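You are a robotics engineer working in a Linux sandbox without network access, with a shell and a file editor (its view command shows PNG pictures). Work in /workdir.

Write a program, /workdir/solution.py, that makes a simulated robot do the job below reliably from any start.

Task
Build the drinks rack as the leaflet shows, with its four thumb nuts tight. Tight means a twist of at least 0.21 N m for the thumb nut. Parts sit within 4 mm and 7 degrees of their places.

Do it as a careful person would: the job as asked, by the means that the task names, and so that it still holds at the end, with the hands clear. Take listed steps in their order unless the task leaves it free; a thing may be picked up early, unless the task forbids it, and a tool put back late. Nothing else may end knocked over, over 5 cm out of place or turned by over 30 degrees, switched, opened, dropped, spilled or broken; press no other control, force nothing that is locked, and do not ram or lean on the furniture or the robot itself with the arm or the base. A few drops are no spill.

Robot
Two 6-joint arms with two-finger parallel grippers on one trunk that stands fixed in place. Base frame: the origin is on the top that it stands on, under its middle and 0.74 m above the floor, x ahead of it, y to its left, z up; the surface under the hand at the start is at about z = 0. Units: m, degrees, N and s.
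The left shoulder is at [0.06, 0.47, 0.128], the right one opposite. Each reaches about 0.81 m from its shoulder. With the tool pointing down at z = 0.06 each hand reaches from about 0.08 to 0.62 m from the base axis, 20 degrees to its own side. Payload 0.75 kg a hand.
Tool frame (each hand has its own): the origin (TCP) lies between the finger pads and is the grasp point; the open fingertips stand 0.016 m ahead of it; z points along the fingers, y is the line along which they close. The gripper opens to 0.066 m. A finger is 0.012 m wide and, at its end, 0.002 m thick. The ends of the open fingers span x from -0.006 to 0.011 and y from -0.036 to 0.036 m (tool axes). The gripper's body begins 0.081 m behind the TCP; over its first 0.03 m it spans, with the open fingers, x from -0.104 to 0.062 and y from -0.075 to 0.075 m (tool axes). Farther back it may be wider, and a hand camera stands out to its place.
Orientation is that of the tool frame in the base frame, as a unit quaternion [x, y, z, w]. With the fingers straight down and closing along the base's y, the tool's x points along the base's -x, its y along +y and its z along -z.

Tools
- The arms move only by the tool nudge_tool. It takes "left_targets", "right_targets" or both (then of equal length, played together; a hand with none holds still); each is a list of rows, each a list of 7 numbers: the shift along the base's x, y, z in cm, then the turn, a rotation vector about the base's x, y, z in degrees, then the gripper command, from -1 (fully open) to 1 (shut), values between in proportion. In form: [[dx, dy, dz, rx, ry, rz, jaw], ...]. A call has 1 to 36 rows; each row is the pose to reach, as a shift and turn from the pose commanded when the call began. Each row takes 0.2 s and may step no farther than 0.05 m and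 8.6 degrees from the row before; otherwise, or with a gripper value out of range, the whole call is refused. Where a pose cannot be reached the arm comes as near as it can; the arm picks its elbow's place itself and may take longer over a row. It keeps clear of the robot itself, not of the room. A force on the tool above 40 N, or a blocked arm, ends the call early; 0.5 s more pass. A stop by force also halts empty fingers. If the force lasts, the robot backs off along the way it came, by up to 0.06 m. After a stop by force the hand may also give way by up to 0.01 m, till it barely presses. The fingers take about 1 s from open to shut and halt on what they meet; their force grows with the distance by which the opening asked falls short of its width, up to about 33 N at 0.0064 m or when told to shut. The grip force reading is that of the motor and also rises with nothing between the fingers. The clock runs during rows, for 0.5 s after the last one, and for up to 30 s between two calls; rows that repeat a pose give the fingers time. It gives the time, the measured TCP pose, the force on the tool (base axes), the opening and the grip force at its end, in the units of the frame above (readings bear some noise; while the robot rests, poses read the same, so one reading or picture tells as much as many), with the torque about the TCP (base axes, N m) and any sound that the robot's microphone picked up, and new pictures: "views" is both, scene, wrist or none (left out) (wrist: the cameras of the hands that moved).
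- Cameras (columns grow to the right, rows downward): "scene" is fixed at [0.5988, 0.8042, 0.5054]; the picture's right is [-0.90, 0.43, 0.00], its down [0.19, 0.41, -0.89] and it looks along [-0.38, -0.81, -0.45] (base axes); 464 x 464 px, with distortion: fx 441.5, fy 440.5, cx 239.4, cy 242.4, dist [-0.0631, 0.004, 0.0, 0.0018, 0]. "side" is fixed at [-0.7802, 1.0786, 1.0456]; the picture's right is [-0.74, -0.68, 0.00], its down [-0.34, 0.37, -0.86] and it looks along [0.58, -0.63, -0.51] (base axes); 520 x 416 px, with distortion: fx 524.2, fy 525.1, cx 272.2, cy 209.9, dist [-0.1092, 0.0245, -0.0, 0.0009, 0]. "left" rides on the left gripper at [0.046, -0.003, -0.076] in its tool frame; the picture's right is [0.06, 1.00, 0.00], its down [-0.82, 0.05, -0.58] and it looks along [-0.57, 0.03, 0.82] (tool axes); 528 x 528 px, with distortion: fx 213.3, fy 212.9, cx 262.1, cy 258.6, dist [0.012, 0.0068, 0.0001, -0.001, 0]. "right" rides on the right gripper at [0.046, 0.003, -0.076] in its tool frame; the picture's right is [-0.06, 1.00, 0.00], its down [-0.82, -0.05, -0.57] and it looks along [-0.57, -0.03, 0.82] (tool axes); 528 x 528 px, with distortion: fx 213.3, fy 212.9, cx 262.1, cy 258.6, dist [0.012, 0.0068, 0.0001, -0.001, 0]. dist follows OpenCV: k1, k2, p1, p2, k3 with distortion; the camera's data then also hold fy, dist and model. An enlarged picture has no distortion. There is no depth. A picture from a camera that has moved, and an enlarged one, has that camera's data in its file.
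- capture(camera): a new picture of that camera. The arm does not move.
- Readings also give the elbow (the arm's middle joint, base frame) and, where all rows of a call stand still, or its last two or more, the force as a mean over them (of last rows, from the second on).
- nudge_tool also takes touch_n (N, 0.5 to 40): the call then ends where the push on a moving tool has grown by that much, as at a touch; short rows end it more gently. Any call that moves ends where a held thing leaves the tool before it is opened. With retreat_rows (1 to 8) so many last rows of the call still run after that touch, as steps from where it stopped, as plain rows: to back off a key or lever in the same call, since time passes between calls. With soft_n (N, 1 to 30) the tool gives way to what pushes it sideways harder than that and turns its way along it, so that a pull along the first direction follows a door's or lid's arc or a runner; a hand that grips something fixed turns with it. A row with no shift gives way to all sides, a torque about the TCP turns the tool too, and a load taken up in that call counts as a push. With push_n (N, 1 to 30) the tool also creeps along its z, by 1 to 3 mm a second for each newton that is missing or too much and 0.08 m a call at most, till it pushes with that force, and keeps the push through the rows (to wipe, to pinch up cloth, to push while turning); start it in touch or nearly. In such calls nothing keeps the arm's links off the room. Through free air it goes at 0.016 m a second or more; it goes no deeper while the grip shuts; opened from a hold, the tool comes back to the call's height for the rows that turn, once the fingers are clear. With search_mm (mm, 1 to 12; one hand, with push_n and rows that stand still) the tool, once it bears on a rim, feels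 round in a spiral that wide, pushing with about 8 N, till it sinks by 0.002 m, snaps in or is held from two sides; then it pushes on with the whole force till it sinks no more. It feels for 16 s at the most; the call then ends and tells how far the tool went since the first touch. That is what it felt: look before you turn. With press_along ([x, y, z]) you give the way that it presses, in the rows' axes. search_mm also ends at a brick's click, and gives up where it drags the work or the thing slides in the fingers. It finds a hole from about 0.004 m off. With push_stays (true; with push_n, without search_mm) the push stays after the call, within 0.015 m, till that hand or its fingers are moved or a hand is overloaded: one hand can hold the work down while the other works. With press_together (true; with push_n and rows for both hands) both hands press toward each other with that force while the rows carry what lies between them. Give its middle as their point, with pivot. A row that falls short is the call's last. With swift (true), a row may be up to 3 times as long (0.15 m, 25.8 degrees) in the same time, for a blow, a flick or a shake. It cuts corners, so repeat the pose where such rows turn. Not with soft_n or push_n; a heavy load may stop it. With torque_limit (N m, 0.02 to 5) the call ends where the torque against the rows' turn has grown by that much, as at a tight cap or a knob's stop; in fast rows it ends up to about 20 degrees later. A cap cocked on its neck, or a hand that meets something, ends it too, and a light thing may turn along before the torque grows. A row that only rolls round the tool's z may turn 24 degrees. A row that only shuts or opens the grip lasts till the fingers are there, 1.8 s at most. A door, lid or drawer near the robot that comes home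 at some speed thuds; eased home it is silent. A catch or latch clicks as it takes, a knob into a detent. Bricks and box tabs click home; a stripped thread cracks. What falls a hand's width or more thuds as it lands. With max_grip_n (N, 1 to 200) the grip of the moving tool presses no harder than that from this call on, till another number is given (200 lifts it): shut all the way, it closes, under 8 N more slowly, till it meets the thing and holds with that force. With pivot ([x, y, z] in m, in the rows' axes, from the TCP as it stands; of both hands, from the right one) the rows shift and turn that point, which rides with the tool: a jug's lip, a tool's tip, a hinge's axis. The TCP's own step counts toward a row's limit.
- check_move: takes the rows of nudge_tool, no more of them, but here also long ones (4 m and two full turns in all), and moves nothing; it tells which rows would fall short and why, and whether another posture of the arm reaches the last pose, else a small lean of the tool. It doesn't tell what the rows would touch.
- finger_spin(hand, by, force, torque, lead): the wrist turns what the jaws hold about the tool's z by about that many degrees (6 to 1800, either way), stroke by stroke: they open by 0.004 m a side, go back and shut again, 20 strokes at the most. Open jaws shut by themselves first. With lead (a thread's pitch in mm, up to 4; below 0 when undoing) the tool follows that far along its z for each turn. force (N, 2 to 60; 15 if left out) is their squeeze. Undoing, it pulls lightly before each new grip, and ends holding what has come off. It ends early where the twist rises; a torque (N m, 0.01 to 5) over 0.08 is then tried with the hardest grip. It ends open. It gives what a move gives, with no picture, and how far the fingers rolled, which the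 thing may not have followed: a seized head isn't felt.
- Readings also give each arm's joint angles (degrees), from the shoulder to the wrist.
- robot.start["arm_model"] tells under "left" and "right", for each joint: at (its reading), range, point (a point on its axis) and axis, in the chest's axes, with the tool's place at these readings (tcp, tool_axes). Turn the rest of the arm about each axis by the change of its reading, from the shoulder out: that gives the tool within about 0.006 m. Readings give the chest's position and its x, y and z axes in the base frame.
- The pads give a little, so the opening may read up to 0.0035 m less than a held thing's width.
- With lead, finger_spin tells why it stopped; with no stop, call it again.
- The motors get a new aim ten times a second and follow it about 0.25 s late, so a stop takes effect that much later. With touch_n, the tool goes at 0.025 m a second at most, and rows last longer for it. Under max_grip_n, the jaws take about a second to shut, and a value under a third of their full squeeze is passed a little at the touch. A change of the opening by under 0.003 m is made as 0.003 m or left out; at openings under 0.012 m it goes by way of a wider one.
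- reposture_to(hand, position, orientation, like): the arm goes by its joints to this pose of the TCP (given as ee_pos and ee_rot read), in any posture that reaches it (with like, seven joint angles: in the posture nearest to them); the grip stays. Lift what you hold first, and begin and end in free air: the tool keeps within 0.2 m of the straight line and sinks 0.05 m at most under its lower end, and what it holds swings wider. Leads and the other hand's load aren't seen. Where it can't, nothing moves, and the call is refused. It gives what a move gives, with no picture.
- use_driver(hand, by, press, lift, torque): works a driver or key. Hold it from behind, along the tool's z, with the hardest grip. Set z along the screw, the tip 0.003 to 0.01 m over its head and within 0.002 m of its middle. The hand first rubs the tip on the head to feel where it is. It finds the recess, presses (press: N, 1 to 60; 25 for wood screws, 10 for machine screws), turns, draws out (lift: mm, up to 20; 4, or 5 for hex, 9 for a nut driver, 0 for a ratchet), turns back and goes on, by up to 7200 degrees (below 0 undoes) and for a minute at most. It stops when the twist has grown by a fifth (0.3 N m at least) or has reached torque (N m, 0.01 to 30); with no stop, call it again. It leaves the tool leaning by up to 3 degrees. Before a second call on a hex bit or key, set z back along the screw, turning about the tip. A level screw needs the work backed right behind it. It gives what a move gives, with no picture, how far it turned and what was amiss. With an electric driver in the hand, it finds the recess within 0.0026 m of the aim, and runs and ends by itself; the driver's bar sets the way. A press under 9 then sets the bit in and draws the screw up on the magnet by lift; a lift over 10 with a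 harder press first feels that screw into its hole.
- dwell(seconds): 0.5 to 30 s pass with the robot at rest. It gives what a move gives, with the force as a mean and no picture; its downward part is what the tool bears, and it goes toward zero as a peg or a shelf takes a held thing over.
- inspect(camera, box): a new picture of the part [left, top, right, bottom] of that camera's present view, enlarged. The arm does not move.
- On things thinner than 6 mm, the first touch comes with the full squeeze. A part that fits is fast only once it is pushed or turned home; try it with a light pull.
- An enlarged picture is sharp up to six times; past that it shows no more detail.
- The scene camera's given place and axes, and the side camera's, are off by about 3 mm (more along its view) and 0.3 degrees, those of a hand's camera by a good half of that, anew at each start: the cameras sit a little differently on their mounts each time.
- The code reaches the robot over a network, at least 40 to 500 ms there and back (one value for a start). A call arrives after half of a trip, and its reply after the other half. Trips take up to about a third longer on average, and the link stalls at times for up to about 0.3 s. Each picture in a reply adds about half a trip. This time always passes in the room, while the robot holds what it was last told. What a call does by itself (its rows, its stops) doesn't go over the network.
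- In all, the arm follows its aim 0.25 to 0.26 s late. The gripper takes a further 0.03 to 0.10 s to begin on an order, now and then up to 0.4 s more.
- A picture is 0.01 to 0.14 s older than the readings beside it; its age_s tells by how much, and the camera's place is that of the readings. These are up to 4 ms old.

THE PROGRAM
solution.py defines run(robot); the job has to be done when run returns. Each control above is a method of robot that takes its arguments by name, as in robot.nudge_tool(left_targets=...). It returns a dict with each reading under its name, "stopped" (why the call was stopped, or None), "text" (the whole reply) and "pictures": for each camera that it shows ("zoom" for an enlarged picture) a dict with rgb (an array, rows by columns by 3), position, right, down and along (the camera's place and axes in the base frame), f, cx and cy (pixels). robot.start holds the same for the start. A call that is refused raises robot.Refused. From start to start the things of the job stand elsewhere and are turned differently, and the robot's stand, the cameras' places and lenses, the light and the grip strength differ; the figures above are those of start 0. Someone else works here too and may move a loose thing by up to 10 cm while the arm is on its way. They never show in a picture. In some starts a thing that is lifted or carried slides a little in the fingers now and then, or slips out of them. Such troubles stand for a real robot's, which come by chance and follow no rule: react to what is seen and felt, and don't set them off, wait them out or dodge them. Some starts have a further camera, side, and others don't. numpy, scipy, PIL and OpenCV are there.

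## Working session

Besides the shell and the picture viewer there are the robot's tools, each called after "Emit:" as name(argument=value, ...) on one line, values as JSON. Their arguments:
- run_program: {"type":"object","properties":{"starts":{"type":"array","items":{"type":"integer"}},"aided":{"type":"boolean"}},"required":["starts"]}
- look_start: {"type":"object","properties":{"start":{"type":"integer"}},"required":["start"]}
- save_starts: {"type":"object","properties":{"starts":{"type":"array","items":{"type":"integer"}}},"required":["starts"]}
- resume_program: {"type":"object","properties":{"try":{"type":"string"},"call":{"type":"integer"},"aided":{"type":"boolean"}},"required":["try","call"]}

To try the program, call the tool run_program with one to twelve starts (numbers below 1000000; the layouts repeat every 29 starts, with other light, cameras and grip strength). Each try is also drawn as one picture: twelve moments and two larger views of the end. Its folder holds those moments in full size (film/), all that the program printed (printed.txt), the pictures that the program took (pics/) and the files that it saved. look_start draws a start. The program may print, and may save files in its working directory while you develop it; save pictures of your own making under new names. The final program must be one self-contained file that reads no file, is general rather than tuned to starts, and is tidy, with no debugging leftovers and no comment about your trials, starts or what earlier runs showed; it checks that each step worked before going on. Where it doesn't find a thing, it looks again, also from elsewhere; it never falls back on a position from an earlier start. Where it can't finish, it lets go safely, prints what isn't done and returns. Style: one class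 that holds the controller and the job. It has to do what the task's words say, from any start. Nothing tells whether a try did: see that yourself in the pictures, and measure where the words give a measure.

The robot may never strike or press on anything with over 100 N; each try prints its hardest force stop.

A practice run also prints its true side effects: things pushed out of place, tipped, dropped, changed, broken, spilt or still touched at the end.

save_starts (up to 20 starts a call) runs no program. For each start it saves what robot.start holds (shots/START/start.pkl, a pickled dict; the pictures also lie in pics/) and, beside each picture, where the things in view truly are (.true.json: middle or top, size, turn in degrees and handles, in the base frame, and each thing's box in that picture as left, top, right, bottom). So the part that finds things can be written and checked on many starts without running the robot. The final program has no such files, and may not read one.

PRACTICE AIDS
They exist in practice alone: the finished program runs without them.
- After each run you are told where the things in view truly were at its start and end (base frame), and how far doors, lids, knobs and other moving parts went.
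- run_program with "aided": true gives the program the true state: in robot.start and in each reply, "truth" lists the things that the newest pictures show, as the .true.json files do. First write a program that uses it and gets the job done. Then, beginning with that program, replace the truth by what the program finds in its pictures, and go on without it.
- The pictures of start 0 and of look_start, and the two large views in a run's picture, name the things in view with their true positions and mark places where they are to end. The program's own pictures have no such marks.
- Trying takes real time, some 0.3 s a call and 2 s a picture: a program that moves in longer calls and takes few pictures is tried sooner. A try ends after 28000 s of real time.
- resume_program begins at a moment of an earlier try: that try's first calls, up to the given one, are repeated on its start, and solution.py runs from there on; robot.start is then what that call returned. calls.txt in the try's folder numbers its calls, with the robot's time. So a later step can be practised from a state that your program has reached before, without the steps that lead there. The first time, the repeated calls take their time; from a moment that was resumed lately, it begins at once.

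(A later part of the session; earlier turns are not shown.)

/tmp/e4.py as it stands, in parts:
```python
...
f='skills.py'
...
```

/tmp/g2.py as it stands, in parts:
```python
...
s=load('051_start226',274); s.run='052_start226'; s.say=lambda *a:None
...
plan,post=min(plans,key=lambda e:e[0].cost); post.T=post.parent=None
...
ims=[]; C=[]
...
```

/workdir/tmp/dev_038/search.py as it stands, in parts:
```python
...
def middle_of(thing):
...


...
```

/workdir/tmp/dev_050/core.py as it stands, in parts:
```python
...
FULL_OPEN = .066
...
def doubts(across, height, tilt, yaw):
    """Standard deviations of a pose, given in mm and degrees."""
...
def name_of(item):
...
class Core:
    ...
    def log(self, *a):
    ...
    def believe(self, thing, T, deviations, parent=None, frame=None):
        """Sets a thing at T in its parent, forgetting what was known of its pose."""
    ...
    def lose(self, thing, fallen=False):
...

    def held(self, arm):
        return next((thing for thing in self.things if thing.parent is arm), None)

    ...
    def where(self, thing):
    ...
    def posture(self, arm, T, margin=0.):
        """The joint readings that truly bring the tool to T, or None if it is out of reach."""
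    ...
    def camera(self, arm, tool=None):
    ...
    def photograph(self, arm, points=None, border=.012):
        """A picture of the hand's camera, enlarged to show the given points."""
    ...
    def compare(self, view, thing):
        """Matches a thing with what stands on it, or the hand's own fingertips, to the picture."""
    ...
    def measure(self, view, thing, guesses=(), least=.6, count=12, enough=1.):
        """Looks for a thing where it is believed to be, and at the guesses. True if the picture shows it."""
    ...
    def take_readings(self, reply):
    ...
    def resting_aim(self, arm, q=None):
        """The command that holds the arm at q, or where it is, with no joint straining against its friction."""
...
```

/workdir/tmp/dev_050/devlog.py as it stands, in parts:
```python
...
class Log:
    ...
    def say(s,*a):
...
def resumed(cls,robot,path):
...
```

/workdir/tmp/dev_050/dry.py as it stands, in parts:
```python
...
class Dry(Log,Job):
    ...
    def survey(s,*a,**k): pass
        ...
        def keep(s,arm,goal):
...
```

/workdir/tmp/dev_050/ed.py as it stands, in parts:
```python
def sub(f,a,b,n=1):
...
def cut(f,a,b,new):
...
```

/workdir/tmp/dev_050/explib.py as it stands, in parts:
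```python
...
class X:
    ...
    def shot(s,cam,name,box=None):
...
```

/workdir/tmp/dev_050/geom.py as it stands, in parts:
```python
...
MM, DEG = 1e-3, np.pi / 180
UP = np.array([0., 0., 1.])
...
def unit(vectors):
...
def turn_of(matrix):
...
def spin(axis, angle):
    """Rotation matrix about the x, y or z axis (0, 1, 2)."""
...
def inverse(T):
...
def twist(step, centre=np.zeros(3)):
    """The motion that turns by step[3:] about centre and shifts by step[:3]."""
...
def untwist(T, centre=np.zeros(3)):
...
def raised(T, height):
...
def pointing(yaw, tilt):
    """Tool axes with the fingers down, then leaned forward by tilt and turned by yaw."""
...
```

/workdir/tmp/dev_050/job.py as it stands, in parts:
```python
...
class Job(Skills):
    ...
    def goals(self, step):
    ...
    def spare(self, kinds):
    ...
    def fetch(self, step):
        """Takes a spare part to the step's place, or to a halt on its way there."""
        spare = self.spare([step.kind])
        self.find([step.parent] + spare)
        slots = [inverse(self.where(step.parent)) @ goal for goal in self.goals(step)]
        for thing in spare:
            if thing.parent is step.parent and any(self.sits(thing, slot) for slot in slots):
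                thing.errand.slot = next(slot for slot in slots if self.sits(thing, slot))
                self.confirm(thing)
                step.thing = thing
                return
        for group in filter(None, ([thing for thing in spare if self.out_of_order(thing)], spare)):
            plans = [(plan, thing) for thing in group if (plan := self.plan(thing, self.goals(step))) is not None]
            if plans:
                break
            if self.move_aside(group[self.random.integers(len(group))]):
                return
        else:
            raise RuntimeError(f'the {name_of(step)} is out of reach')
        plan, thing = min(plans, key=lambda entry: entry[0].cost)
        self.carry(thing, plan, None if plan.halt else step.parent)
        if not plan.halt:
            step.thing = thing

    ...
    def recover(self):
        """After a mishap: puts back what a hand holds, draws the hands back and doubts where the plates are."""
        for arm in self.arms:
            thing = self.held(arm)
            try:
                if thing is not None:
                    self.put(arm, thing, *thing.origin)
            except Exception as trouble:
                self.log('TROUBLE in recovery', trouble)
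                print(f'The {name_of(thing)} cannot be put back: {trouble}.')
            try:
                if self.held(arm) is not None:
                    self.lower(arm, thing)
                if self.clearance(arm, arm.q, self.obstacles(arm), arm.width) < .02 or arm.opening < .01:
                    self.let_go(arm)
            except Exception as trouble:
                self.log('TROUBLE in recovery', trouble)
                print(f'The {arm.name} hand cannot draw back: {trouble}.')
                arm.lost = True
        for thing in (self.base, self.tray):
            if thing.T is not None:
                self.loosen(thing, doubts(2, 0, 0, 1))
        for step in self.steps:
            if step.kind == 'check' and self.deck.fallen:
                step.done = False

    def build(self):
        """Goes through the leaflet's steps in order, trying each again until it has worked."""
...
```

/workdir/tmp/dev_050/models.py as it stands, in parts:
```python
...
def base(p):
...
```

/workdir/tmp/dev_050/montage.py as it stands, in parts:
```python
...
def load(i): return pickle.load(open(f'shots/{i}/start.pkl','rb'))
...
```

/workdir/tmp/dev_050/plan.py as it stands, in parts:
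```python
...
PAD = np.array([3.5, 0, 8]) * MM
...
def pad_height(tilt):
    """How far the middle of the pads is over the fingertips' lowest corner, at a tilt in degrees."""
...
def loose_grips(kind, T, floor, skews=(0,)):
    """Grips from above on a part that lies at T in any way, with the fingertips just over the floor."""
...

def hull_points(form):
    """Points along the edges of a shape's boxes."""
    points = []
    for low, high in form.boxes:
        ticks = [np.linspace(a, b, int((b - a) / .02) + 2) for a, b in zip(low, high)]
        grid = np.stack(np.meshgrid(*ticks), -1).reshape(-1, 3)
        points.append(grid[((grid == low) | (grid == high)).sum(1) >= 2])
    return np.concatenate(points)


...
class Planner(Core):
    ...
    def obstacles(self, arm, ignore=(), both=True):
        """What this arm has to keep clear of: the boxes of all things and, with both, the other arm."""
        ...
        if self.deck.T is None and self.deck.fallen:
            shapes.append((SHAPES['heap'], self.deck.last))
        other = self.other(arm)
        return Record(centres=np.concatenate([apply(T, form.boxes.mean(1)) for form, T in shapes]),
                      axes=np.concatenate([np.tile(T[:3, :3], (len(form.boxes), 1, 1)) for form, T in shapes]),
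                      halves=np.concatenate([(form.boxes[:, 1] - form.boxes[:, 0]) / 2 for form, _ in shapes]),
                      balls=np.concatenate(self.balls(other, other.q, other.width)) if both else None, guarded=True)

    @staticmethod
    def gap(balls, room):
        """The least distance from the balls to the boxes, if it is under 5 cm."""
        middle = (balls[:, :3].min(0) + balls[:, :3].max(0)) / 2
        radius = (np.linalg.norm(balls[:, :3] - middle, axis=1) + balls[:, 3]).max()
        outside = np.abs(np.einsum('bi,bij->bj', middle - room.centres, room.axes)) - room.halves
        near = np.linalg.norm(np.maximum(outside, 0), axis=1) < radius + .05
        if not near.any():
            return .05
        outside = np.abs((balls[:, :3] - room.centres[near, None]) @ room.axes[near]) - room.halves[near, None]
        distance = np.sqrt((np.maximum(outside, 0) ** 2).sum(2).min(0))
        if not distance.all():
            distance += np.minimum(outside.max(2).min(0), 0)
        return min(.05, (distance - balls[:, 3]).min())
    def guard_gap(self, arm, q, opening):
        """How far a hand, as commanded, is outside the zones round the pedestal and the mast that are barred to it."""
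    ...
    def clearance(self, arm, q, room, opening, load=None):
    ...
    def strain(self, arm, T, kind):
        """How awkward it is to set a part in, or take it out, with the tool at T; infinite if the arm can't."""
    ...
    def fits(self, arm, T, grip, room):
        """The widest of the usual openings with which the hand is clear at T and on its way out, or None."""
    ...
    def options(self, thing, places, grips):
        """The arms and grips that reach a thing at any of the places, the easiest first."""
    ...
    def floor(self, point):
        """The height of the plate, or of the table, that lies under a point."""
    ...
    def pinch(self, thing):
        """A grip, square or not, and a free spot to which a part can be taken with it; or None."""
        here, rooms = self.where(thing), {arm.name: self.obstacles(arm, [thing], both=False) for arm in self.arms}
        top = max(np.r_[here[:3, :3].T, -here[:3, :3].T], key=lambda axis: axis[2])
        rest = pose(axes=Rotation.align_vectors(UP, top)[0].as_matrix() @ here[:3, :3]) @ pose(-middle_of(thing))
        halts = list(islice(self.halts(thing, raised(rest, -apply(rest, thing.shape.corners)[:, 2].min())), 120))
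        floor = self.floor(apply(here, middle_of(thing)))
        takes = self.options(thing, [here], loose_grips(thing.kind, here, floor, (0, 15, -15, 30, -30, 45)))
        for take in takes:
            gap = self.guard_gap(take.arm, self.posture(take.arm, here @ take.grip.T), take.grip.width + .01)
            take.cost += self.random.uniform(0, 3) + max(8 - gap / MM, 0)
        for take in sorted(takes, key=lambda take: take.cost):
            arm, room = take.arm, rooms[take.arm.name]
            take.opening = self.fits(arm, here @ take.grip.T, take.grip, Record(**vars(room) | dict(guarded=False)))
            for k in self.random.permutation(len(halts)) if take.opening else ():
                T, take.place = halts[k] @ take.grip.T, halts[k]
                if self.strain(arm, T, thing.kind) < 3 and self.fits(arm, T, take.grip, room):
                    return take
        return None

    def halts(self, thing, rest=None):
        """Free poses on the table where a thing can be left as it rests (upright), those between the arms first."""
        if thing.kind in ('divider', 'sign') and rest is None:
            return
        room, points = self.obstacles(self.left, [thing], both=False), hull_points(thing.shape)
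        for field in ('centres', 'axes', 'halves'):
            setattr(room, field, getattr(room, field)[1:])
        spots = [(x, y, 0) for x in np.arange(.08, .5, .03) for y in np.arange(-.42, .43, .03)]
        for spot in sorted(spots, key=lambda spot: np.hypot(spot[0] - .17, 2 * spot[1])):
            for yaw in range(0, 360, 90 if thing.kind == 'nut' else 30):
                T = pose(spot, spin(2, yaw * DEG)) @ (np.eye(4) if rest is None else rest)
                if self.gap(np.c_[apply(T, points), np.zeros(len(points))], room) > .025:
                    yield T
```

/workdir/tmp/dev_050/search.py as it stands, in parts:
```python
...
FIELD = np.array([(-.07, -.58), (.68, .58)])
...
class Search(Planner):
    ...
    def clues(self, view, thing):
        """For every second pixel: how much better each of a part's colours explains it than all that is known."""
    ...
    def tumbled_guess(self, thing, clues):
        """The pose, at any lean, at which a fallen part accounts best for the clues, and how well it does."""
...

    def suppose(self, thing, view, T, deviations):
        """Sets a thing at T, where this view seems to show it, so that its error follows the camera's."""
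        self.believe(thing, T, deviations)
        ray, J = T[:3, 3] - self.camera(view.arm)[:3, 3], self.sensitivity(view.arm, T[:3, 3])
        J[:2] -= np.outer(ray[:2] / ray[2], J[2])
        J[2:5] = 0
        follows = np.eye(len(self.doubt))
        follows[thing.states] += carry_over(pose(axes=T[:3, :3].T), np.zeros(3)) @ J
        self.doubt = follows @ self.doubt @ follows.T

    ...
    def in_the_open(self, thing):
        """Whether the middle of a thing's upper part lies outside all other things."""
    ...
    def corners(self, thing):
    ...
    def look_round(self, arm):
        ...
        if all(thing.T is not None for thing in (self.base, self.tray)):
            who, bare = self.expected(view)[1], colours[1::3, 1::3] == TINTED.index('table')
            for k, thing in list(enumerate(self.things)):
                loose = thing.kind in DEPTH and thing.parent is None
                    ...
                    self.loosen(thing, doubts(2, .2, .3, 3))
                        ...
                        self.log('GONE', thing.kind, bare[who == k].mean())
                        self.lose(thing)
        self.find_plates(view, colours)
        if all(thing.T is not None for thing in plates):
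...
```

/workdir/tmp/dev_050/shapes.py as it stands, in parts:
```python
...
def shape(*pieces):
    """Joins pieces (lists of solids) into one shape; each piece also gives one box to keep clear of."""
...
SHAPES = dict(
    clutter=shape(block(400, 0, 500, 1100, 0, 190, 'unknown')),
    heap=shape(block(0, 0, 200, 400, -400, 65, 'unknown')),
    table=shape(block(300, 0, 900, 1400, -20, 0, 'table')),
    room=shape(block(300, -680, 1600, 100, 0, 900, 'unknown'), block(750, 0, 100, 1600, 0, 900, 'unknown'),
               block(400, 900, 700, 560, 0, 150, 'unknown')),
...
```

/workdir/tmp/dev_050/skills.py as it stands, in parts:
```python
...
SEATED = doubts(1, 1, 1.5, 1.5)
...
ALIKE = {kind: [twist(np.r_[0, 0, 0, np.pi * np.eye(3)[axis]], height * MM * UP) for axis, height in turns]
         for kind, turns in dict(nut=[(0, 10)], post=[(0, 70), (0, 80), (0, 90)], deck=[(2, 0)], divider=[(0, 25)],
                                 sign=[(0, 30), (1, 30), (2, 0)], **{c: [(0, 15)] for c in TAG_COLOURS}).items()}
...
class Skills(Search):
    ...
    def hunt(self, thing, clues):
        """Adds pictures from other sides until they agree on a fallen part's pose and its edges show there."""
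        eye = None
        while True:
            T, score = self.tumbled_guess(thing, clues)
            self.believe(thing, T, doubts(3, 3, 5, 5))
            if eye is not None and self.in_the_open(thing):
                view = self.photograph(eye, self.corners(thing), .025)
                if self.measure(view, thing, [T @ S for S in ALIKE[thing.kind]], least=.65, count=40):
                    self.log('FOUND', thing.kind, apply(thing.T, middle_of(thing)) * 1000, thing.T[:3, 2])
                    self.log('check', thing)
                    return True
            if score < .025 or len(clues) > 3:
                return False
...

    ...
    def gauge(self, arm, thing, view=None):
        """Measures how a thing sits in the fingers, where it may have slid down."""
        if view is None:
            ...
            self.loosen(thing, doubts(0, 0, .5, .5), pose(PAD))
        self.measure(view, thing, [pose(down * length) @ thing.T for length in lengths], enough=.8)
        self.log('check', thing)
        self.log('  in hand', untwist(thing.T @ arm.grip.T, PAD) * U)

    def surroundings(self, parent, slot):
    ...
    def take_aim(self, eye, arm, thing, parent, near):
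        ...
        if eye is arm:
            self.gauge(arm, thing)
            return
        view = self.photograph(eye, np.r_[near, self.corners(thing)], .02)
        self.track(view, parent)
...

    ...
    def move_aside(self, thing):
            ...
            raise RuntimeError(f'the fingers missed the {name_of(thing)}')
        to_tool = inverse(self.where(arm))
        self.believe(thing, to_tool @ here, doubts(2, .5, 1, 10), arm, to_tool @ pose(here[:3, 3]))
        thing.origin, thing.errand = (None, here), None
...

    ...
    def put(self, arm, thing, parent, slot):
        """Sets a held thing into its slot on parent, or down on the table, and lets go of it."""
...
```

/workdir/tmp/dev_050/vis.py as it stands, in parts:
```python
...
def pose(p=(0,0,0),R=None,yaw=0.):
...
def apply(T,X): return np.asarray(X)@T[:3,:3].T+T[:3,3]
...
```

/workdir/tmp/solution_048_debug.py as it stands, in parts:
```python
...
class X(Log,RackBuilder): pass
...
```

```bash
cd /workdir && cat > /tmp/g4.py <<'E'
exec(open('/tmp/g2.py').read().split('ims=[]')[0])
import time
s.right.q=s.posture(s.right, pose(s.right.shoulder + (.24, .03, .19), pointing(0, 0)))
def row_guess(self, clue):
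    dark = np.pad(clue.maps[..., 1].clip(0, .3), 1) / .3
    spots = clue.spots[dark[1:-1, 1:-1] > .5]
    spots = spots[((spots[:, :2] > FIELD[0]) & (spots[:, :2] < FIELD[1])).all(1)]
    if not len(spots): return None,0
    count=200000
    spots = self.random.choice(spots, count)
    spots += unit(clue.camera[:3, 3] - spots) * self.random.uniform(.01, .08, (count, 1))
    ways = unit(self.random.normal(size=(count, 3)) * (1, 1, .15))
    rows = apply(inverse(clue.camera), spots[:, None] + ways[:, None] * np.arange(-.05, .071, .01)[:, None])
    columns, rows = np.clip(rows[..., :2] / rows[..., 2:] * clue.f + clue.centre + 1.5, 0, len(dark) - 1).astype(int).T
    scores = dark[rows, columns][1::2].mean(0) - dark[rows, columns][::2].mean(0)
    best = np.argsort(-scores)[:3]
    return [(round(float(scores[b]),2), (spots[b]+.01*ways[b])*1000, ways[b]) for b in best]
print(apply(np.load('/tmp/Tpost.npy'),(0,0,.08))*1000,np.load('/tmp/Tpost.npy')[:3,2])
for n,arm in ((305,s.left),(311,s.left),(318,s.left),(329,s.left),(331,s.left),(333,s.left),(335,s.left),(320,s.left),(323,s.left)):
    v=shot(s,arm,n); s.measure(v,s.base,count=100); c=s.clues(v,post); t=time.time()
    print(n,*row_guess(s,c),round(time.time()-t,1),sep='\n   ')
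E
python3 /tmp/g4.py
```

```text
[326.42  90.64  32.56] [ 0.41  0.91 -0.02]
305
   (0.97, array([329.58, 115.53,  70.32]), array([-0.39, -0.92, -0.08]))
   (0.96, array([323.19,  94.13,  34.29]), array([ 0.46,  0.88, -0.15]))
   (0.92, array([331.16, 113.32,  35.8 ]), array([ 0.41,  0.91, -0.  ]))
   0.2
311
   (0.94, array([322.52,  94.34,  34.63]), array([-0.42, -0.91,  0.01]))
   (0.84, array([327.21, 115.65,  46.26]), array([-0.45, -0.89,  0.12]))
   (0.83, array([324.23, 116.41,  54.56]), array([ 0.43,  0.9 , -0.05]))
   0.2
318
   (0.83, array([332.66,  86.44,  36.59]), array([-0.43, -0.9 ,  0.09]))
   (0.83, array([339.64, 106.43,  38.43]), array([-0.44, -0.88,  0.17]))
   (0.83, array([326.74,  91.98,  56.9 ]), array([ 0.46,  0.87, -0.19]))
   0.5
329
   (0.9, array([321.11,  92.42,  33.22]), array([0.44, 0.9 , 0.  ]))
   (0.88, array([329.41, 109.64,  33.44]), array([-0.42, -0.91,  0.05]))
   (0.88, array([318.78,  91.86,  35.15]), array([-0.38, -0.92, -0.06]))
   0.2
331
   (0.83, array([332.33, 112.03,  69.26]), array([-0.32, -0.91, -0.27]))
   (0.83, array([312.27,  78.67,  35.87]), array([ 0.45,  0.89, -0.02]))
   (0.83, array([313.04,  77.75,  32.42]), array([ 0.48,  0.87, -0.1 ]))
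   0.2
333
   (1.0, array([333.12,  88.95,  36.96]), array([-0.42, -0.91, -0.01]))
   (1.0, array([317.91,  89.92,  26.82]), array([-0.43, -0.9 , -0.09]))
   (1.0, array([320.63,  94.87,  44.17]), array([ 0.43,  0.9 , -0.01]))
   0.3
335
   (0.9, array([311.19, 100.58,  59.04]), array([-0.45, -0.87,  0.21]))
   (0.85, array([322.76,  91.56,  32.21]), array([-0.3 , -0.93, -0.23]))
   (0.83, array([ 467.45, -227.52,   62.91]), array([-0.29, -0.9 ,  0.32]))
   0.2
320
   (0.64, array([377.62, 389.  ,  50.44]), array([ 0.99,  0.04, -0.17]))
   (0.59, array([382.73, 387.56,  64.85]), array([-1.  , -0.01, -0.02]))
   (0.56, array([377.59, 388.9 ,  51.51]), array([ 1.  ,  0.02, -0.03]))
   0.2
323
   (0.61, array([497.79, 400.94,  72.1 ]), array([ 1.  ,  0.02, -0.05]))
   (0.6, array([416.38, 396.92,  50.99]), array([ 1.  , -0.01,  0.07]))
   (0.5, array([454.42, 398.47,  24.08]), array([0.35, 0.05, 0.93]))
   0.3
```

```bash
cd /workdir && python3 - <<'E'
import glob,re,collections
C=collections.defaultdict(list); F=collections.defaultdict(list)
for run in sorted(glob.glob('runs/0[345]*_start*')):
    try: L=open(run+'/out.txt').read().split('\n')
    except: continue
    for i,l in enumerate(L):
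        if ' EXAMINED ' in l:
            k=l.split()[3]; j=i-1
            while j>0 and not ('merits' in L[j]): j-=1
            while j>0 and not (m:=re.search(r'pic(\d+) \w+ '+k+r' score ([\d.]+) n (\d+)',L[j])): j-=1
            t=re.search(r'est-true \[([^\]]*)\]',L[i+1]); err=max(abs(float(x)) for x in t[1].split()) if t else -1
            k='tag' if k in('red','green','blue','purple','orange','yellow') else k
            if m: C[k].append((float(m[2]),int(m[3]),round(err)))
        if ' FOUND post' in l:
            P=[];j=i-1
            while (m:=re.search(r'pic(\d+) \w+ post score ([\d.]+) n (\d+)',L[j])): P.append((float(m[2]),int(m[3]))); j-=1
            t=re.search(r'est-true \[([^\]]*)\]',L[i+1]); err=max(abs(float(x)) for x in t[1].split()) if t else -1
            F['post'].append((max(P),round(err)))
for k,v in C.items(): print(k,len(v),sorted(v)[:12])
print(sorted(F['post']))
E
```

```text
Traceback (most recent call last):
  File "<stdin>", line 13, in <module>
NameError: name 'm' is not defined
```

```bash
cd /workdir && python3 - <<'E'
import glob,re,collections
C=collections.defaultdict(list); F=collections.defaultdict(list); m=None
for run in sorted(glob.glob('runs/0[345]*_start*')):
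    try: L=open(run+'/out.txt').read().split('\n')
    except: continue
    for i,l in enumerate(L):
        if ' EXAMINED ' in l:
            k=l.split()[3]; j=i-1; call=l.split()[1]; m=None
            while j>0 and L[j].split()[1]==call: j-=1
            m=next(filter(None,(re.search(r'pic(\d+) \w+ '+k+r' score ([\d.]+) n (\d+)',x) for x in L[j+1:i])),None)
            t=re.search(r'est-true \[([^\]]*)\]',L[i+1]); err=max(abs(float(x)) for x in t[1].split()) if t else -1
            k='tag' if k in('red','green','blue','purple','orange','yellow') else k
            if m: C[k].append((float(m[2]),int(m[3]),round(err)))
        if ' FOUND post' in l:
            P=[];j=i-1
            while (m:=re.search(r'pic(\d+) \w+ post score ([\d.]+) n (\d+)',L[j])): P.append((float(m[2]),int(m[3]))); j-=1
            t=re.search(r'est-true \[([^\]]*)\]',L[i+1]); err=max(abs(float(x)) for x in t[1].split()) if t else -1
            F['post'].append((max(P),round(err),run[5:],l[l.index('['):][:24]))
for k,v in C.items(): print(k,len(v),sorted(v)[:12])
print(*sorted(F['post']),sep='\n')
E
```

```text
nut 5 [(0.53, 144, -1), (0.62, 167, -1), (0.69, 140, -1), (0.77, 143, -1), (0.83, 198, -1)]
tag 25 [(0.66, 167, -1), (0.72, 215, -1), (0.78, 206, -1), (0.79, 136, -1), (0.79, 176, 10), (0.8, 259, -1), (0.84, 159, -1), (0.85, 175, 3), (0.87, 173, 2), (0.87, 202, -1), (0.89, 153, 9), (0.9, 147, -1)]
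divider 7 [(0.76, 282, 2), (0.79, 210, 2), (0.8, 111, 11), (0.84, 170, 8), (0.92, 283, 10), (0.96, 289, 3), (1.0, 98, 2)]
post 9 [(0.61, 423, 8), (0.61, 486, 3), (0.74, 537, 9), (0.8, 357, 1), (0.87, 394, 6), (0.91, 411, -1), (0.92, 345, 3), (0.93, 341, 3), (0.96, 325, 6)]
deck 3 [(0.72, 1404, -1), (0.74, 1416, -1), (0.74, 1479, -1)]
((0.64, 69), 83, '045_start3', '[ 482.8  -193.15  -11.53')
((0.65, 57), 95, '045_start4', '[ 483.99 -198.59   13.19')
((0.73, 302), 15, '046_start12', '[ 331.39 -336.76   25.39')
((0.77, 103), 373, '052_start226', '[306.63 503.09  36.53] [')
((0.8, 226), 11, '046_start4', '[ 655.26 -282.     10.2 ')
((0.8, 449), 10, '046_start8', '[ 502.61 -129.17   10.47')
((0.81, 348), 5, '046_start4', '[ 489.7  -198.22    9.44')
((0.82, 133), 31, '045_start7', '[ 399.03 -100.     -5.56')
((0.83, 412), 4, '045_start1', '[456.71 -26.57   9.88] 0')
((0.86, 382), -1, '048_start126', '[ 543.05 -207.18   12.17')
((0.87, 300), 2, '046_start1', '[ 450.18 -273.64   89.29')
((0.91, 207), 3, '046_start12', '[ 495.65 -314.59   89.67')
((0.93, 304), 7, '046_start4', '[ 476.43 -241.32   88.71')
((0.98, 195), 4, '046_start12', '[ 494.49 -315.68   90.76')
```

```bash
cd /workdir && md5sum solution.py tmp/final_050.py && for f in geom shapes sight core plan search skills job; do cmp dev/$f.py tmp/dev_050/$f.py; done; cat dev/ed.py; sed -n 1,60p dev/geom.py | grep -n "^def \|^class \|^from\|^import"; cat dev/head.txt
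```

```text
e661e0fcc59b1e535da4ffebfa656853  solution.py
e661e0fcc59b1e535da4ffebfa656853  tmp/final_050.py
def sub(f,a,b,n=1):
    f=__import__('os').path.join('/workdir/dev',f); s=open(f).read(); assert s.count(a)>=1,(f,a); open(f,'w').write(s.replace(a,b) if n==0 else s.replace(a,b,n))
def cut(f,a,b,new):
    f=__import__('os').path.join('/workdir/dev',f); s=open(f).read(); i=s.index(a); j=s.index(b,i) if b else len(s); open(f,'w').write(s[:i]+new+s[j:])
1:from contextlib import suppress
2:from functools import cache
3:from heapq import heappop, heappush
4:from itertools import islice, product, takewhile, zip_longest
5:from types import SimpleNamespace as Record
7:import cv2
8:import numpy as np
9:from scipy.spatial import ConvexHull
10:from scipy.spatial.distance import cdist
11:from scipy.spatial.transform import Rotation
19:def unit(vectors):
23:def turn(vector):
27:def turn_of(matrix):
31:def pose(place=(0, 0, 0), axes=None):
39:def spin(axis, angle):
48:def inverse(T):
52:def apply(T, points):
56:def twist(step, centre=np.zeros(3)):
"""Builds the two-tier drinks rack of the leaflet and tightens its four thumb nuts.

The arms' readings are off by some millimetres and degrees, so the hands' cameras guide them: the edges of
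the parts' shapes are matched to enlarged pictures, and one Kalman filter keeps the poses of all parts together
with the errors of each arm. Every part is found, gripped, measured in the fingers, lined up, set in and looked at
again before the next step begins. A part that has been moved or has fallen is looked for anew.
"""
```

```bash
cd /workdir && python3 - <<'E'
import sys; sys.path.insert(0,'dev')
from ed import *
sub('geom.py','from itertools import islice,','from itertools import chain, islice,')
# --- a post that has slid far or swung
sub('skills.py','''        """Measures how a thing sits in the fingers, where it may have slid down."""''',
'''        """Measures how a thing sits in the fingers, where it may have slid down. False if it doesn't show."""''')
sub('skills.py','''        self.measure(view, thing, [pose(down * length) @ thing.T for length in lengths], enough=.8)
        self.log('check', thing)
        self.log('  in hand', untwist(thing.T @ arm.grip.T, PAD) * U)
''','''        shown = self.measure(view, thing, [pose(down * length) @ thing.T for length in lengths], enough=.8)
        self.log('check', thing)
        self.log('  in hand', untwist(thing.T @ arm.grip.T, PAD) * U)
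        return shown

    def trace_post(self, arm, post):
        """Looks for a held post that has slid far down in the fingers, and may have swung."""
        before = post.T
        guesses = [twist(np.r_[0, 0, 0, 0, swing * DEG, 0], PAD) @ before @ pose(-length * MM * UP)
                   for length in range(0, 71, 10) for swing in range(-60, 61, 15) if length or swing]
        if not self.measure(self.photograph(arm), post, guesses, least=.5, count=100):
            raise RuntimeError('the post does not show in the fingers')
        self.log('  TRACED', untwist(post.T @ arm.grip.T, PAD) * U)
        if np.linalg.norm(turn_of(post.T @ inverse(before))) > 10 * DEG:
            raise RuntimeError('the post has swung in the fingers')
''')
sub('skills.py','''            self.gauge(arm, thing)
            return
''','''            if not self.gauge(arm, thing) and thing.kind == 'post' and parent is not None:
                self.trace_post(arm, thing)
            return
''')
sub('plan.py','''    def halts(self, thing, rest=None):''','''    def refuge(self, arm, thing):
        """Where a held thing can be left as it now sits in the fingers: where it came from, or else at a halt."""
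        room = self.obstacles(arm, both=False)
        for parent, slot in chain([thing.origin], ((None, T) for T in islice(self.halts(thing), 240))):
            T = self.where(parent) @ slot @ inverse(thing.T)
            if np.isfinite(self.strain(arm, T, thing.kind)) and self.fits(arm, T, arm.grip, room):
                return parent, slot
        return thing.origin

    def halts(self, thing, rest=None):''')
sub('job.py','self.put(arm, thing, *thing.origin)','self.put(arm, thing, *self.refuge(arm, thing))')
# --- a lying post is found by its marks
sub('search.py','''    def suppose(self''','''    def marked_poses(self, clue):
        """Poses at which a lying post's row of marks covers dark spots that nothing else accounts for."""
        dark, eye, count = np.pad(clue.maps[..., 1] / .3, 1).clip(0, 1), clue.camera[:3, 3], 300000
        inside = ((clue.spots[..., :2] > FIELD[0]) & (clue.spots[..., :2] < FIELD[1])).all(2)
        spots = clue.spots[inside & (dark[1:-1, 1:-1] > .5)]
        if not len(spots):
            return []
        spots, lifts = self.random.choice(spots, count), self.random.uniform(.01, .08, count)
        spots += unit(eye - spots) * lifts[:, None]
        ways = unit(self.random.normal(size=(count, 3)) * (1, 1, .15))
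        points = apply(inverse(clue.camera), spots[:, None] + ways[:, None] * np.arange(-5, 8)[:, None] * 10 * MM)
        pixels = points[..., :2] / points[..., 2:] * clue.f + clue.centre
        columns, rows = np.clip(pixels + 1.5, 0, len(dark) - 1).astype(int).T
        scores = dark[rows[1::2], columns[1::2]].mean(0) - dark[rows[::2], columns[::2]].mean(0) - 2 * lifts
        poses = []
        for k in takewhile(lambda k: scores[k] > .65, np.argsort(-scores)[:6]):
            side = unit(np.cross(ways[k], eye - spots[k]))
            axes = np.c_[np.cross(side, ways[k]), side, ways[k]]
            poses += [pose(spots[k], axes @ spin(2, roll * DEG)) @ pose((-.01, 0, -.07)) for roll in (0, 35, -35)]
        self.log('  marks', round(float(scores.max()), 2), len(poses), spots[scores.argmax()] * 1000, ways[scores.argmax()])
        return poses

    def suppose(self''')
cut('skills.py','''        eye = None
        while True:
            T, score = self.tumbled_guess''','''                    self.log('FOUND', thing.kind, apply''','''        eye, fewest = None, 160 if thing.kind == 'post' else 40
        while True:
            marked = self.marked_poses(clues[-1]) if thing.kind == 'post' else []
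            T, score = (marked[0], 1) if marked else self.tumbled_guess(thing, clues)
            self.believe(thing, T, doubts(4, 8, 8, 5) if marked else doubts(3, 3, 5, 5))
            if eye is not None and self.in_the_open(thing):
                view = self.photograph(eye, self.corners(thing), .025)
                if self.measure(view, thing, [T @ S for S in ALIKE[thing.kind]] + marked[1:], least=.65, count=fewest):
''')
# --- a doubtful find is dropped without forgetting where the part fell
sub('core.py','''    def held(self, arm):''','''    @staticmethod
    def distrust(thing):
        """Drops where a fallen part seemed to lie, so that it is sought anew from where it fell."""
        thing.T, thing.parent, thing.fallen = None, None, True

    def held(self, arm):''')
sub('skills.py','''                self.lose(thing)
                raise RuntimeError(f'the {name_of(thing)} is not where it seemed to be')''','''                self.distrust(thing)
                raise RuntimeError(f'the {name_of(thing)} is not where it seemed to be')''')
sub('job.py','''        else:
            raise RuntimeError(f'the {name_of(step)} is out of reach')''','''        else:
            for thing in filter(self.out_of_order, spare):
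                if thing.last is not None:
                    self.distrust(thing)
            raise RuntimeError(f'the {name_of(step)} is out of reach')''')
E
grep -n "loose_grips\|def out_of_order" -A0 dev/*.py; grep -n "def unit" -A3 dev/geom.py; grep -n "def turn(" -A3 dev/geom.py
```

```text
dev/job.py:103:    def out_of_order(self, thing):
--
dev/plan.py:69:def loose_grips(kind, T, floor, skews=(0,)):
--
dev/plan.py:329:            loose = loose_grips(thing.kind, here, self.floor(apply(here, middle_of(thing))))
--
dev/plan.py:413:        takes = self.options(thing, [here], loose_grips(thing.kind, here, floor, (0, 15, -15, 30, -30, 45)))
19:def unit(vectors):
20-    return vectors / (np.linalg.norm(vectors, axis=-1, keepdims=True) + 1e-12)
21-
22-
23:def turn(vector):
24-    return cv2.Rodrigues(np.asarray(vector, float))[0]
25-
26-
```

```bash
cd /workdir && python3 - <<'E'
import sys; sys.path.insert(0,'dev')
from ed import *
cut('skills.py','''            marked = self.marked_poses(clues[-1])''','''                    self.log('FOUND', thing.kind, apply''','''            T, score = self.tumbled_guess(thing, clues)
            marked = self.marked_poses(clues[-1]) if thing.kind == 'post' and score < .1 else []
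            T, *guesses = marked + [T] + [T @ S for S in ALIKE[thing.kind]]
            self.believe(thing, T, doubts(4, 8, 8, 5) if marked else doubts(3, 3, 5, 5))
            if eye is not None and self.in_the_open(thing):
                view = self.photograph(eye, self.corners(thing), .025)
                if self.measure(view, thing, guesses, least=.65, count=fewest):
''')
sub('skills.py','if score < .025 or len(clues) > 3:','if score < .025 and not marked or len(clues) > 3:')
sub('search.py','(1, 1, .15))','(1, 1, .2))')
cut('plan.py','def loose_grips(','def hull_points','''def loose_grips(kind, T, floor, square=True):
    """Grips from above on a part that lies at T in any way, with the fingertips just over the floor.

    One that is not square to the part turns it as the fingers shut, by the grip's `settling`."""
    low, high = SHAPES[kind].boxes[0]
    middle, corners = apply(T, (low + high) / 2), apply(T, SHAPES[kind].corners)
    ways = [UP, -UP] + [spin(2, yaw * DEG)[0] for yaw in range(0, 360, 30 if kind == 'nut' else 90)]
    skews, shifts = (0,) if square else (0, 15, -15, 30, -30, 45), (0,) if kind == 'nut' else (0, .28, -.28)
    grips = []
    for way, skew, tilt, shift in product(ways, skews, (0, 20, -20, 35, -35, 50, -50), shifts):
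        face = T[:3, :3] @ way
        rolled = not square and .4 <= abs(face[2]) < .72
        level = unit(face * [1, 1, not rolled])
        closing = spin(2, skew * DEG) @ level
        width = np.ptp(corners @ closing)
        if width < FULL_OPEN - .004 and abs(closing[2]) < .4:
            across = unit(np.cross(closing, -UP))
            axes = np.c_[across, closing, np.cross(across, closing)] @ spin(1, tilt * DEG)
            pad = middle + shift * across * (np.abs(across @ T[:3, :3]) @ (high - low))
            room = pad_height(tilt) + abs(closing[2]) * (width / 2 + .008) + 1.7 * MM
            pad[2] = max(pad[2], floor + room, corners[:, 2].min() + pad_height(tilt) + 1.7 * MM)
            roll = unit(np.cross(face, level)) * np.arcsin(abs(face[2])) * rolled
            grips.append(Record(T=inverse(T) @ pose(pad - axes @ PAD, axes), width=width, tilt=tilt,
                                settling=inverse(T) @ twist(np.r_[0, 0, 0, roll], middle) @ T,
                                cost=(tilt / 30) ** 2 + abs(shift) + abs(skew) / 10 + 2 * rolled))
    return grips


''')
cut('plan.py','''        top = max(np.r_[here[:3, :3].T''','''    def refuge''','''        floor = self.floor(apply(here, middle_of(thing)))
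        takes = self.options(thing, [here], loose_grips(thing.kind, here, floor, square=False))
        for take in takes:
            gap = self.guard_gap(take.arm, self.posture(take.arm, here @ take.grip.T), take.grip.width + .01)
            take.cost += self.random.uniform(0, 3) + max(8 - gap / MM, 0)

        @cache
        def halts(*upward):
            rest = pose(axes=Rotation.align_vectors(UP, here[:3, :3] @ upward)[0].as_matrix() @ here[:3, :3])
            rest = rest @ pose(-middle_of(thing))
            return list(islice(self.halts(thing, raised(rest, -apply(rest, thing.shape.corners)[:, 2].min())), 120))

        for take in sorted(takes, key=lambda take: take.cost):
            arm, room, grip = take.arm, rooms[take.arm.name], take.grip
            take.opening = self.fits(arm, here @ grip.T, grip, Record(**vars(room) | dict(guarded=False)))
            places = halts(*max(np.r_[np.eye(3), -np.eye(3)], key=(here @ grip.settling)[2, :3].dot))
            for take.place in self.random.permutation(places) if take.opening else ():
                T = take.place @ inverse(grip.settling) @ grip.T
                if self.strain(arm, T, thing.kind) < 3 and self.fits(arm, T, grip, room):
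                    return take
        return None

''')
sub('skills.py','''        to_tool = inverse(self.where(arm))
        self.believe(thing, to_tool @ here,''','''        to_tool, here = inverse(self.where(arm)), here @ grip.settling
        self.believe(thing, to_tool @ here,''')
E
cat > /tmp/g5.py <<'E'
exec(open('/tmp/g2.py').read().split('ims=[]')[0])
import time
s.right.q=s.posture(s.right, pose(s.right.shoulder + (.24, .03, .19), pointing(0, 0)))
Tt=np.load('/tmp/Tpost.npy')
for n,arm in ((305,s.left),(311,s.left),(318,s.left),(329,s.left),(331,s.left),(333,s.left),(335,s.left),(320,s.left),(323,s.left)):
    post.T=None
    v=shot(s,arm,n); s.measure(v,s.base,count=100); c=s.clues(v,post); t=time.time()
    s.say=print; M=s.marked_poses(c); s.say=lambda *a:None
    if M:
        s.believe(post,M[0],doubts(4,8,8,5)); sc=[]
        for post.T in M: f=s.compare(v,post); sc.append((round(f.score,2),f.count))
        post.T=M[0]; import copy; keep=copy.deepcopy((s.doubt,[a.errors for a in s.arms],[t.T for t in s.everything]))
        ok=s.measure(v,post,M[1:],least=.65,count=40)
        print('   ',n,ok,max(sc),(apply(post.T,middle_of(post))-apply(Tt,middle_of(post)))*1000,post.T[:3,2]@Tt[:3,2],post.T[2,:2],round(time.time()-t))
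        s.doubt=keep[0]
        for a,e in zip(s.arms,keep[1]): a.errors=e
        for t,T in zip(s.everything,keep[2]): t.T=T
s.believe(post,Tt,doubts(1,1,1,1)); t=time.time()
print(s.plan(post,s.goals(step)),time.time()-t)
for k in range(3):
    p=s.pinch(post); print(p and (p.arm.name,p.grip.tilt,p.grip.width,p.opening,p.cost,p.place,(Tt@p.grip.T)),time.time()-t)
E
python3 /tmp/g5.py
```

```text
  marks 0.93 18 [325.33  97.28  32.15] [-0.43 -0.9   0.06]
    305 True (np.float64(0.94), 231) [-0.14  0.19 -0.12] 0.9999912200742027 [0.56 0.83] 5
  marks 0.93 18 [322.76 107.4   48.99] [-0.46 -0.85  0.24]
    311 True (np.float64(1.0), 45) [ 4.77 -3.56 -8.84] 0.9922880392372045 [0.47 0.87] 3
  marks 0.81 18 [339.39  94.5   28.83] [-0.33 -0.94 -0.1 ]
    318 True (np.float64(0.98), 98) [ 2.19 -1.14  0.24] 0.9998464241074273 [ 0.89 -0.45] 3
  marks 0.83 18 [315.09  73.55  29.67] [ 0.39  0.92 -0.06]
    329 True (np.float64(0.98), 56) [  1.72 -10.9  -11.07] 0.9984726186398231 [0.53 0.85] 3
  marks 0.83 18 [332.95 100.18  51.43] [0.36 0.93 0.07]
    331 True (np.float64(0.94), 95) [-3.83 -4.73 -1.12] 0.9983719742248663 [ 0.89 -0.45] 3
  marks 0.98 18 [328.96  76.84  28.05] [ 0.4   0.91 -0.08]
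    333 True (np.float64(0.88), 88) [-1.15 -0.81  0.27] 0.9999903223782546 [ 0.83 -0.56] 4
  marks 0.9 18 [313.93  88.38  41.82] [0.32 0.94 0.15]
    335 True (np.float64(0.91), 94) [ 2.71  0.67 -1.15] 0.9965678079211843 [0.43 0.9 ] 3
  marks 0.49 0 [345.17 392.25  26.34] [ 0.99 -0.01  0.12]
  marks 0.52 0 [449.   397.94  15.53] [-0.97 -0.01  0.24]
None 0.8087518215179443
None 1.0652811527252197
None 1.320624589920044
None 1.574343204498291
```

```bash
cd /workdir && cat > /tmp/g6.py <<'E'
exec(open('/tmp/g2.py').read().split('ims=[]')[0])
Tt=np.load('/tmp/Tpost.npy'); s.believe(post,Tt,doubts(1,1,1,1))
floor=s.floor(apply(Tt,middle_of(post))); print(floor)
G=loose_grips('post',Tt,floor,False); takes=s.options(post,[Tt],G); print(len(G),len(takes))
room=s.obstacles(s.left,[post],both=False); room.guarded=False
out=[]
for t in takes:
    T=Tt@t.grip.T; q=s.posture(t.arm,T)
    out.append((round(s.clearance(t.arm,q,room,t.grip.width+.01)*1000,1),t.arm.name,t.grip.tilt,round(t.grip.width*1000),round(t.cost,1),apply(T,PAD)*1000))
print(*sorted(out,key=lambda e:-e[0])[:12],sep='\n')
E
python3 /tmp/g6.py
```

```text
0.0180213722728107
42 46
(np.float64(-1.3), 'left', 0, 30, np.float64(2.4), array([342.09, 124.28,  32.65]))
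(np.float64(-2.2), 'left', 20, 30, np.float64(2.8), array([342.09, 124.28,  32.65]))
(np.float64(-2.3), 'left', -20, 30, np.float64(3.2), array([342.09, 124.28,  32.65]))
(np.float64(-2.8), 'left', -50, 30, np.float64(5.8), array([342.09, 124.28,  32.65]))
(np.float64(-3.0), 'left', -20, 30, np.float64(2.7), array([324.38,  86.08,  32.65]))
(np.float64(-3.1), 'left', 20, 30, np.float64(2.8), array([324.38,  86.08,  32.65]))
(np.float64(-3.4), 'left', 0, 30, np.float64(2.6), array([342.09, 124.28,  32.65]))
(np.float64(-3.4), 'right', -35, 30, np.float64(3.7), array([342.09, 124.28,  32.65]))
(np.float64(-3.4), 'left', -35, 30, np.float64(4.2), array([342.09, 124.28,  32.65]))
(np.float64(-3.6), 'left', 35, 30, np.float64(3.8), array([342.09, 124.28,  32.65]))
(np.float64(-4.2), 'left', -50, 30, np.float64(6.2), array([342.09, 124.28,  32.65]))
(np.float64(-4.7), 'left', 0, 30, np.float64(2.1), array([324.38,  86.08,  32.65]))
```

```bash
cd /workdir && python3 - <<'E'
import sys; sys.path.insert(0,'dev')
from ed import *
sub('plan.py','''    skews, shifts = (0,) if square else (0, 15, -15, 30, -30, 45), (0,) if kind == 'nut' else (0, .28, -.28)
    grips = []
''','''    skews, grips = (0,) if square else (0, 15, -15, 30, -30, 45), []
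    shifts = (0,) if kind == 'nut' else np.arange(-4, 5) / 10 if kind == 'post' else (0, .28, -.28)
''')
E
python3 /tmp/g6.py; cat >> /tmp/g6.py <<'E'
import time; t=time.time()
p=s.plan(post,s.goals(step)); print(p,time.time()-t)
for k in range(3):
    p=s.pinch(post); print(p and (p.arm.name,p.grip.tilt,p.grip.width,p.opening,p.cost,p.place,apply(Tt@p.grip.T,PAD),(Tt@p.grip.settling)[2]),time.time()-t)
E
python3 /tmp/g6.py | tail -14
```

```text
0.0180213722728107
126 138
(np.float64(2.4), 'right', -20, 30, np.float64(2.6), array([330.7 ,  99.72,  32.65]))
(np.float64(2.4), 'left', -20, 30, np.float64(3.0), array([330.7 ,  99.72,  32.65]))
(np.float64(2.0), 'left', 20, 30, np.float64(2.6), array([330.7 ,  99.72,  32.65]))
(np.float64(1.6), 'left', 0, 30, np.float64(2.3), array([337.03, 113.37,  32.65]))
(np.float64(1.6), 'left', 0, 30, np.float64(2.6), array([337.03, 113.37,  32.65]))
(np.float64(1.2), 'left', 0, 30, np.float64(2.5), array([330.7 ,  99.72,  32.65]))
(np.float64(1.1), 'left', 0, 30, np.float64(2.2), array([330.7 ,  99.72,  32.65]))
(np.float64(0.9), 'left', -20, 30, np.float64(3.3), array([349.68, 140.66,  32.65]))
(np.float64(0.8), 'left', 20, 30, np.float64(2.9), array([349.68, 140.66,  32.65]))
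(np.float64(0.4), 'left', 20, 30, np.float64(2.7), array([337.03, 113.37,  32.65]))
(np.float64(0.3), 'right', -20, 30, np.float64(3.0), array([337.03, 113.37,  32.65]))
(np.float64(0.3), 'left', -20, 30, np.float64(3.1), array([337.03, 113.37,  32.65]))
(np.float64(0.3), 'left', -20, 30, np.float64(3.1), array([337.03, 113.37,  32.65]))
None 0.8197650909423828
('left', 0, np.float64(0.029592210778934425), np.float64(0.03959221077893443), np.float64(2.616453670373428), array([[ 0.  , -0.91,  0.41,  0.08],
       [-0.  ,  0.41,  0.91, -0.17],
       [-1.  ,  0.  , -0.  ,  0.01],
       [ 0.  ,  0.  ,  0.  ,  1.  ]]), array([0.33, 0.1 , 0.03]), array([-1.  ,  0.  , -0.02,  0.03])) 1.0791268348693848
('left', 0, np.float64(0.029592210778934425), np.float64(0.03959221077893443), np.float64(3.4079837976156115), array([[ 0.  , -0.58,  0.81,  0.01],
       [-0.  ,  0.81,  0.58,  0.1 ],
       [-1.  ,  0.  , -0.  ,  0.01],
       [ 0.  ,  0.  ,  0.  ,  1.  ]]), array([0.33, 0.1 , 0.03]), array([-1.  ,  0.  , -0.02,  0.03])) 1.4417474269866943
('left', 0, np.float64(0.029592210778934425), np.float64(0.03959221077893443), np.float64(3.7274314852305923), array([[-0.  ,  0.58, -0.81,  0.15],
       [ 0.  , -0.81, -0.58, -0.04],
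       [-1.  ,  0.  , -0.  ,  0.01],
       [ 0.  ,  0.  ,  0.  ,  1.  ]]), array([0.33, 0.1 , 0.03]), array([-1.  ,  0.  , -0.02,  0.03])) 1.8659563064575195
```

```bash
cd /workdir && python3 - <<'E'
import sys; sys.path.insert(0,'dev')
from ed import *
sub('plan.py',"if kind == 'post' else (0, .28, -.28)","if kind == 'post' and not square else (0, .28, -.28)")
E
cat > /tmp/tail.py <<'E'
def run(robot):
    s=resumed(X,robot,'/workdir/runs/051_start226/state274.pkl'); s.offset=0
    s.take_readings(robot.start)
    for a in s.arms: a.aim=None; a.lost=True; a.opening=a.width; a.rest=s.resting_aim(a)
    step=next(st for st in s.steps if not st.done)
    plans=[(s.plan(t,s.goals(step)),t) for t in s.spare(['post'])]
    plan,post=min(plans,key=lambda e:e[0].cost); s.right.grip=plan.take.grip
    post.errand=Record(arm=s.right,parent=s.base,slot=inverse(s.base.T)@plan.place)
    s.believe(post,post.errand.slot,SEATED,s.base); s.lose(post,fallen=True)
    s.steps=s.steps[:10]+[Record(kind='deck',parent=s.base,slot=s.steps[10].slot,thing=None,done=True,tries=0)]
    s.survey=lambda wanted,thorough=False: None if thorough else X.survey(s,wanted)
    s.save=lambda:None
    try: s.build()
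    except Exception: s.say(traceback.format_exc())
E
python3 dev/build.py debug /tmp/tail.py
```

```text
(no output)
```

Emit:
resume_program(try="050_start226", call=300, aided=true)

```text
start 226: the program crashed; ended at 461 s after 0 calls; force stops 0; side effects: none; picture: runs/053_start226/film.png
truly, at the start (base frame, m): upper deck middle [0.442, 0.311, 0.015], turned 0.0 degrees; rack post middle [0.495, -0.253, 0.091], turned -90.0 degrees; bay divider middle [0.295, -0.262, 0.033], turned -90.0 degrees; rack post middle [0.495, -0.311, 0.091], turned -90.0 degrees; bay divider middle [0.295, -0.314, 0.033], turned -90.0 degrees; rack post middle [0.495, -0.369, 0.091], turned -90.0 degrees; bay divider middle [0.295, -0.366, 0.033], turned -90.0 degrees; rack post middle [0.495, -0.427, 0.091], turned -90.0 degrees; bay divider middle [0.295, -0.418, 0.033], turned -90.0 degrees; red bay tag middle [0.197, -0.063, 0.015], turned 71.0 degrees; orange bay tag middle [0.128, 0.035, 0.015], turned 39.0 degrees; yellow bay tag middle [0.234, 0.386, 0.015], turned 0.0 degrees; green bay tag middle [0.246, 0.02, 0.015], turned 44.0 degrees; blue bay tag middle [0.147, -0.121, 0.015], turned 78.0 degrees; purple bay tag middle [0.482, -0.035, 0.015], turned 141.0 degrees; drinks sign middle [0.405, -0.34, 0.038], turned -90.0 degrees
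truly, at the end (base frame, m): upper deck middle [0.442, 0.311, 0.015], turned 0.0 degrees; rack post middle [0.332, 0.087, 0.033], turned 156.0 degrees; bay divider middle [0.295, -0.262, 0.033], turned -90.0 degrees; rack post middle [0.416, 0.13, 0.101], turned 90.0 degrees; bay divider middle [0.295, -0.314, 0.033], turned -90.0 degrees; rack post middle [0.495, -0.369, 0.091], turned -90.0 degrees; bay divider middle [0.362, -0.058, 0.043], turned -90.0 degrees; rack post middle [0.495, -0.427, 0.091], turned -90.0 degrees; bay divider middle [0.362, 0.026, 0.043], turned -90.0 degrees; red bay tag middle [0.197, -0.063, 0.015], turned 71.0 degrees; orange bay tag middle [0.128, 0.035, 0.015], turned 39.0 degrees; yellow bay tag middle [0.234, 0.386, 0.015], turned 0.0 degrees; green bay tag middle [0.291, 0.071, 0.033], turned 90.0 degrees; blue bay tag middle [0.297, -0.015, 0.033], turned 90.0 degrees; purple bay tag middle [0.297, -0.101, 0.033], turned 90.0 degrees; drinks sign middle [0.405, -0.34, 0.038], turned -90.0 degrees
Traceback (most recent call last):
  File "solution.py", line 2506, in run
    s.steps=s.steps[:10]+[Record(kind='deck',parent=s.base,slot=s.steps[10].slot,thing=None,done=True,tries=0)]
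                                                                ~~~~~~~^^^^
IndexError: list index out of range
```

```bash
cd /workdir && sed -i '/s.steps=s.steps/d' /tmp/tail.py && python3 dev/build.py debug /tmp/tail.py
```

```text
(no output)
```

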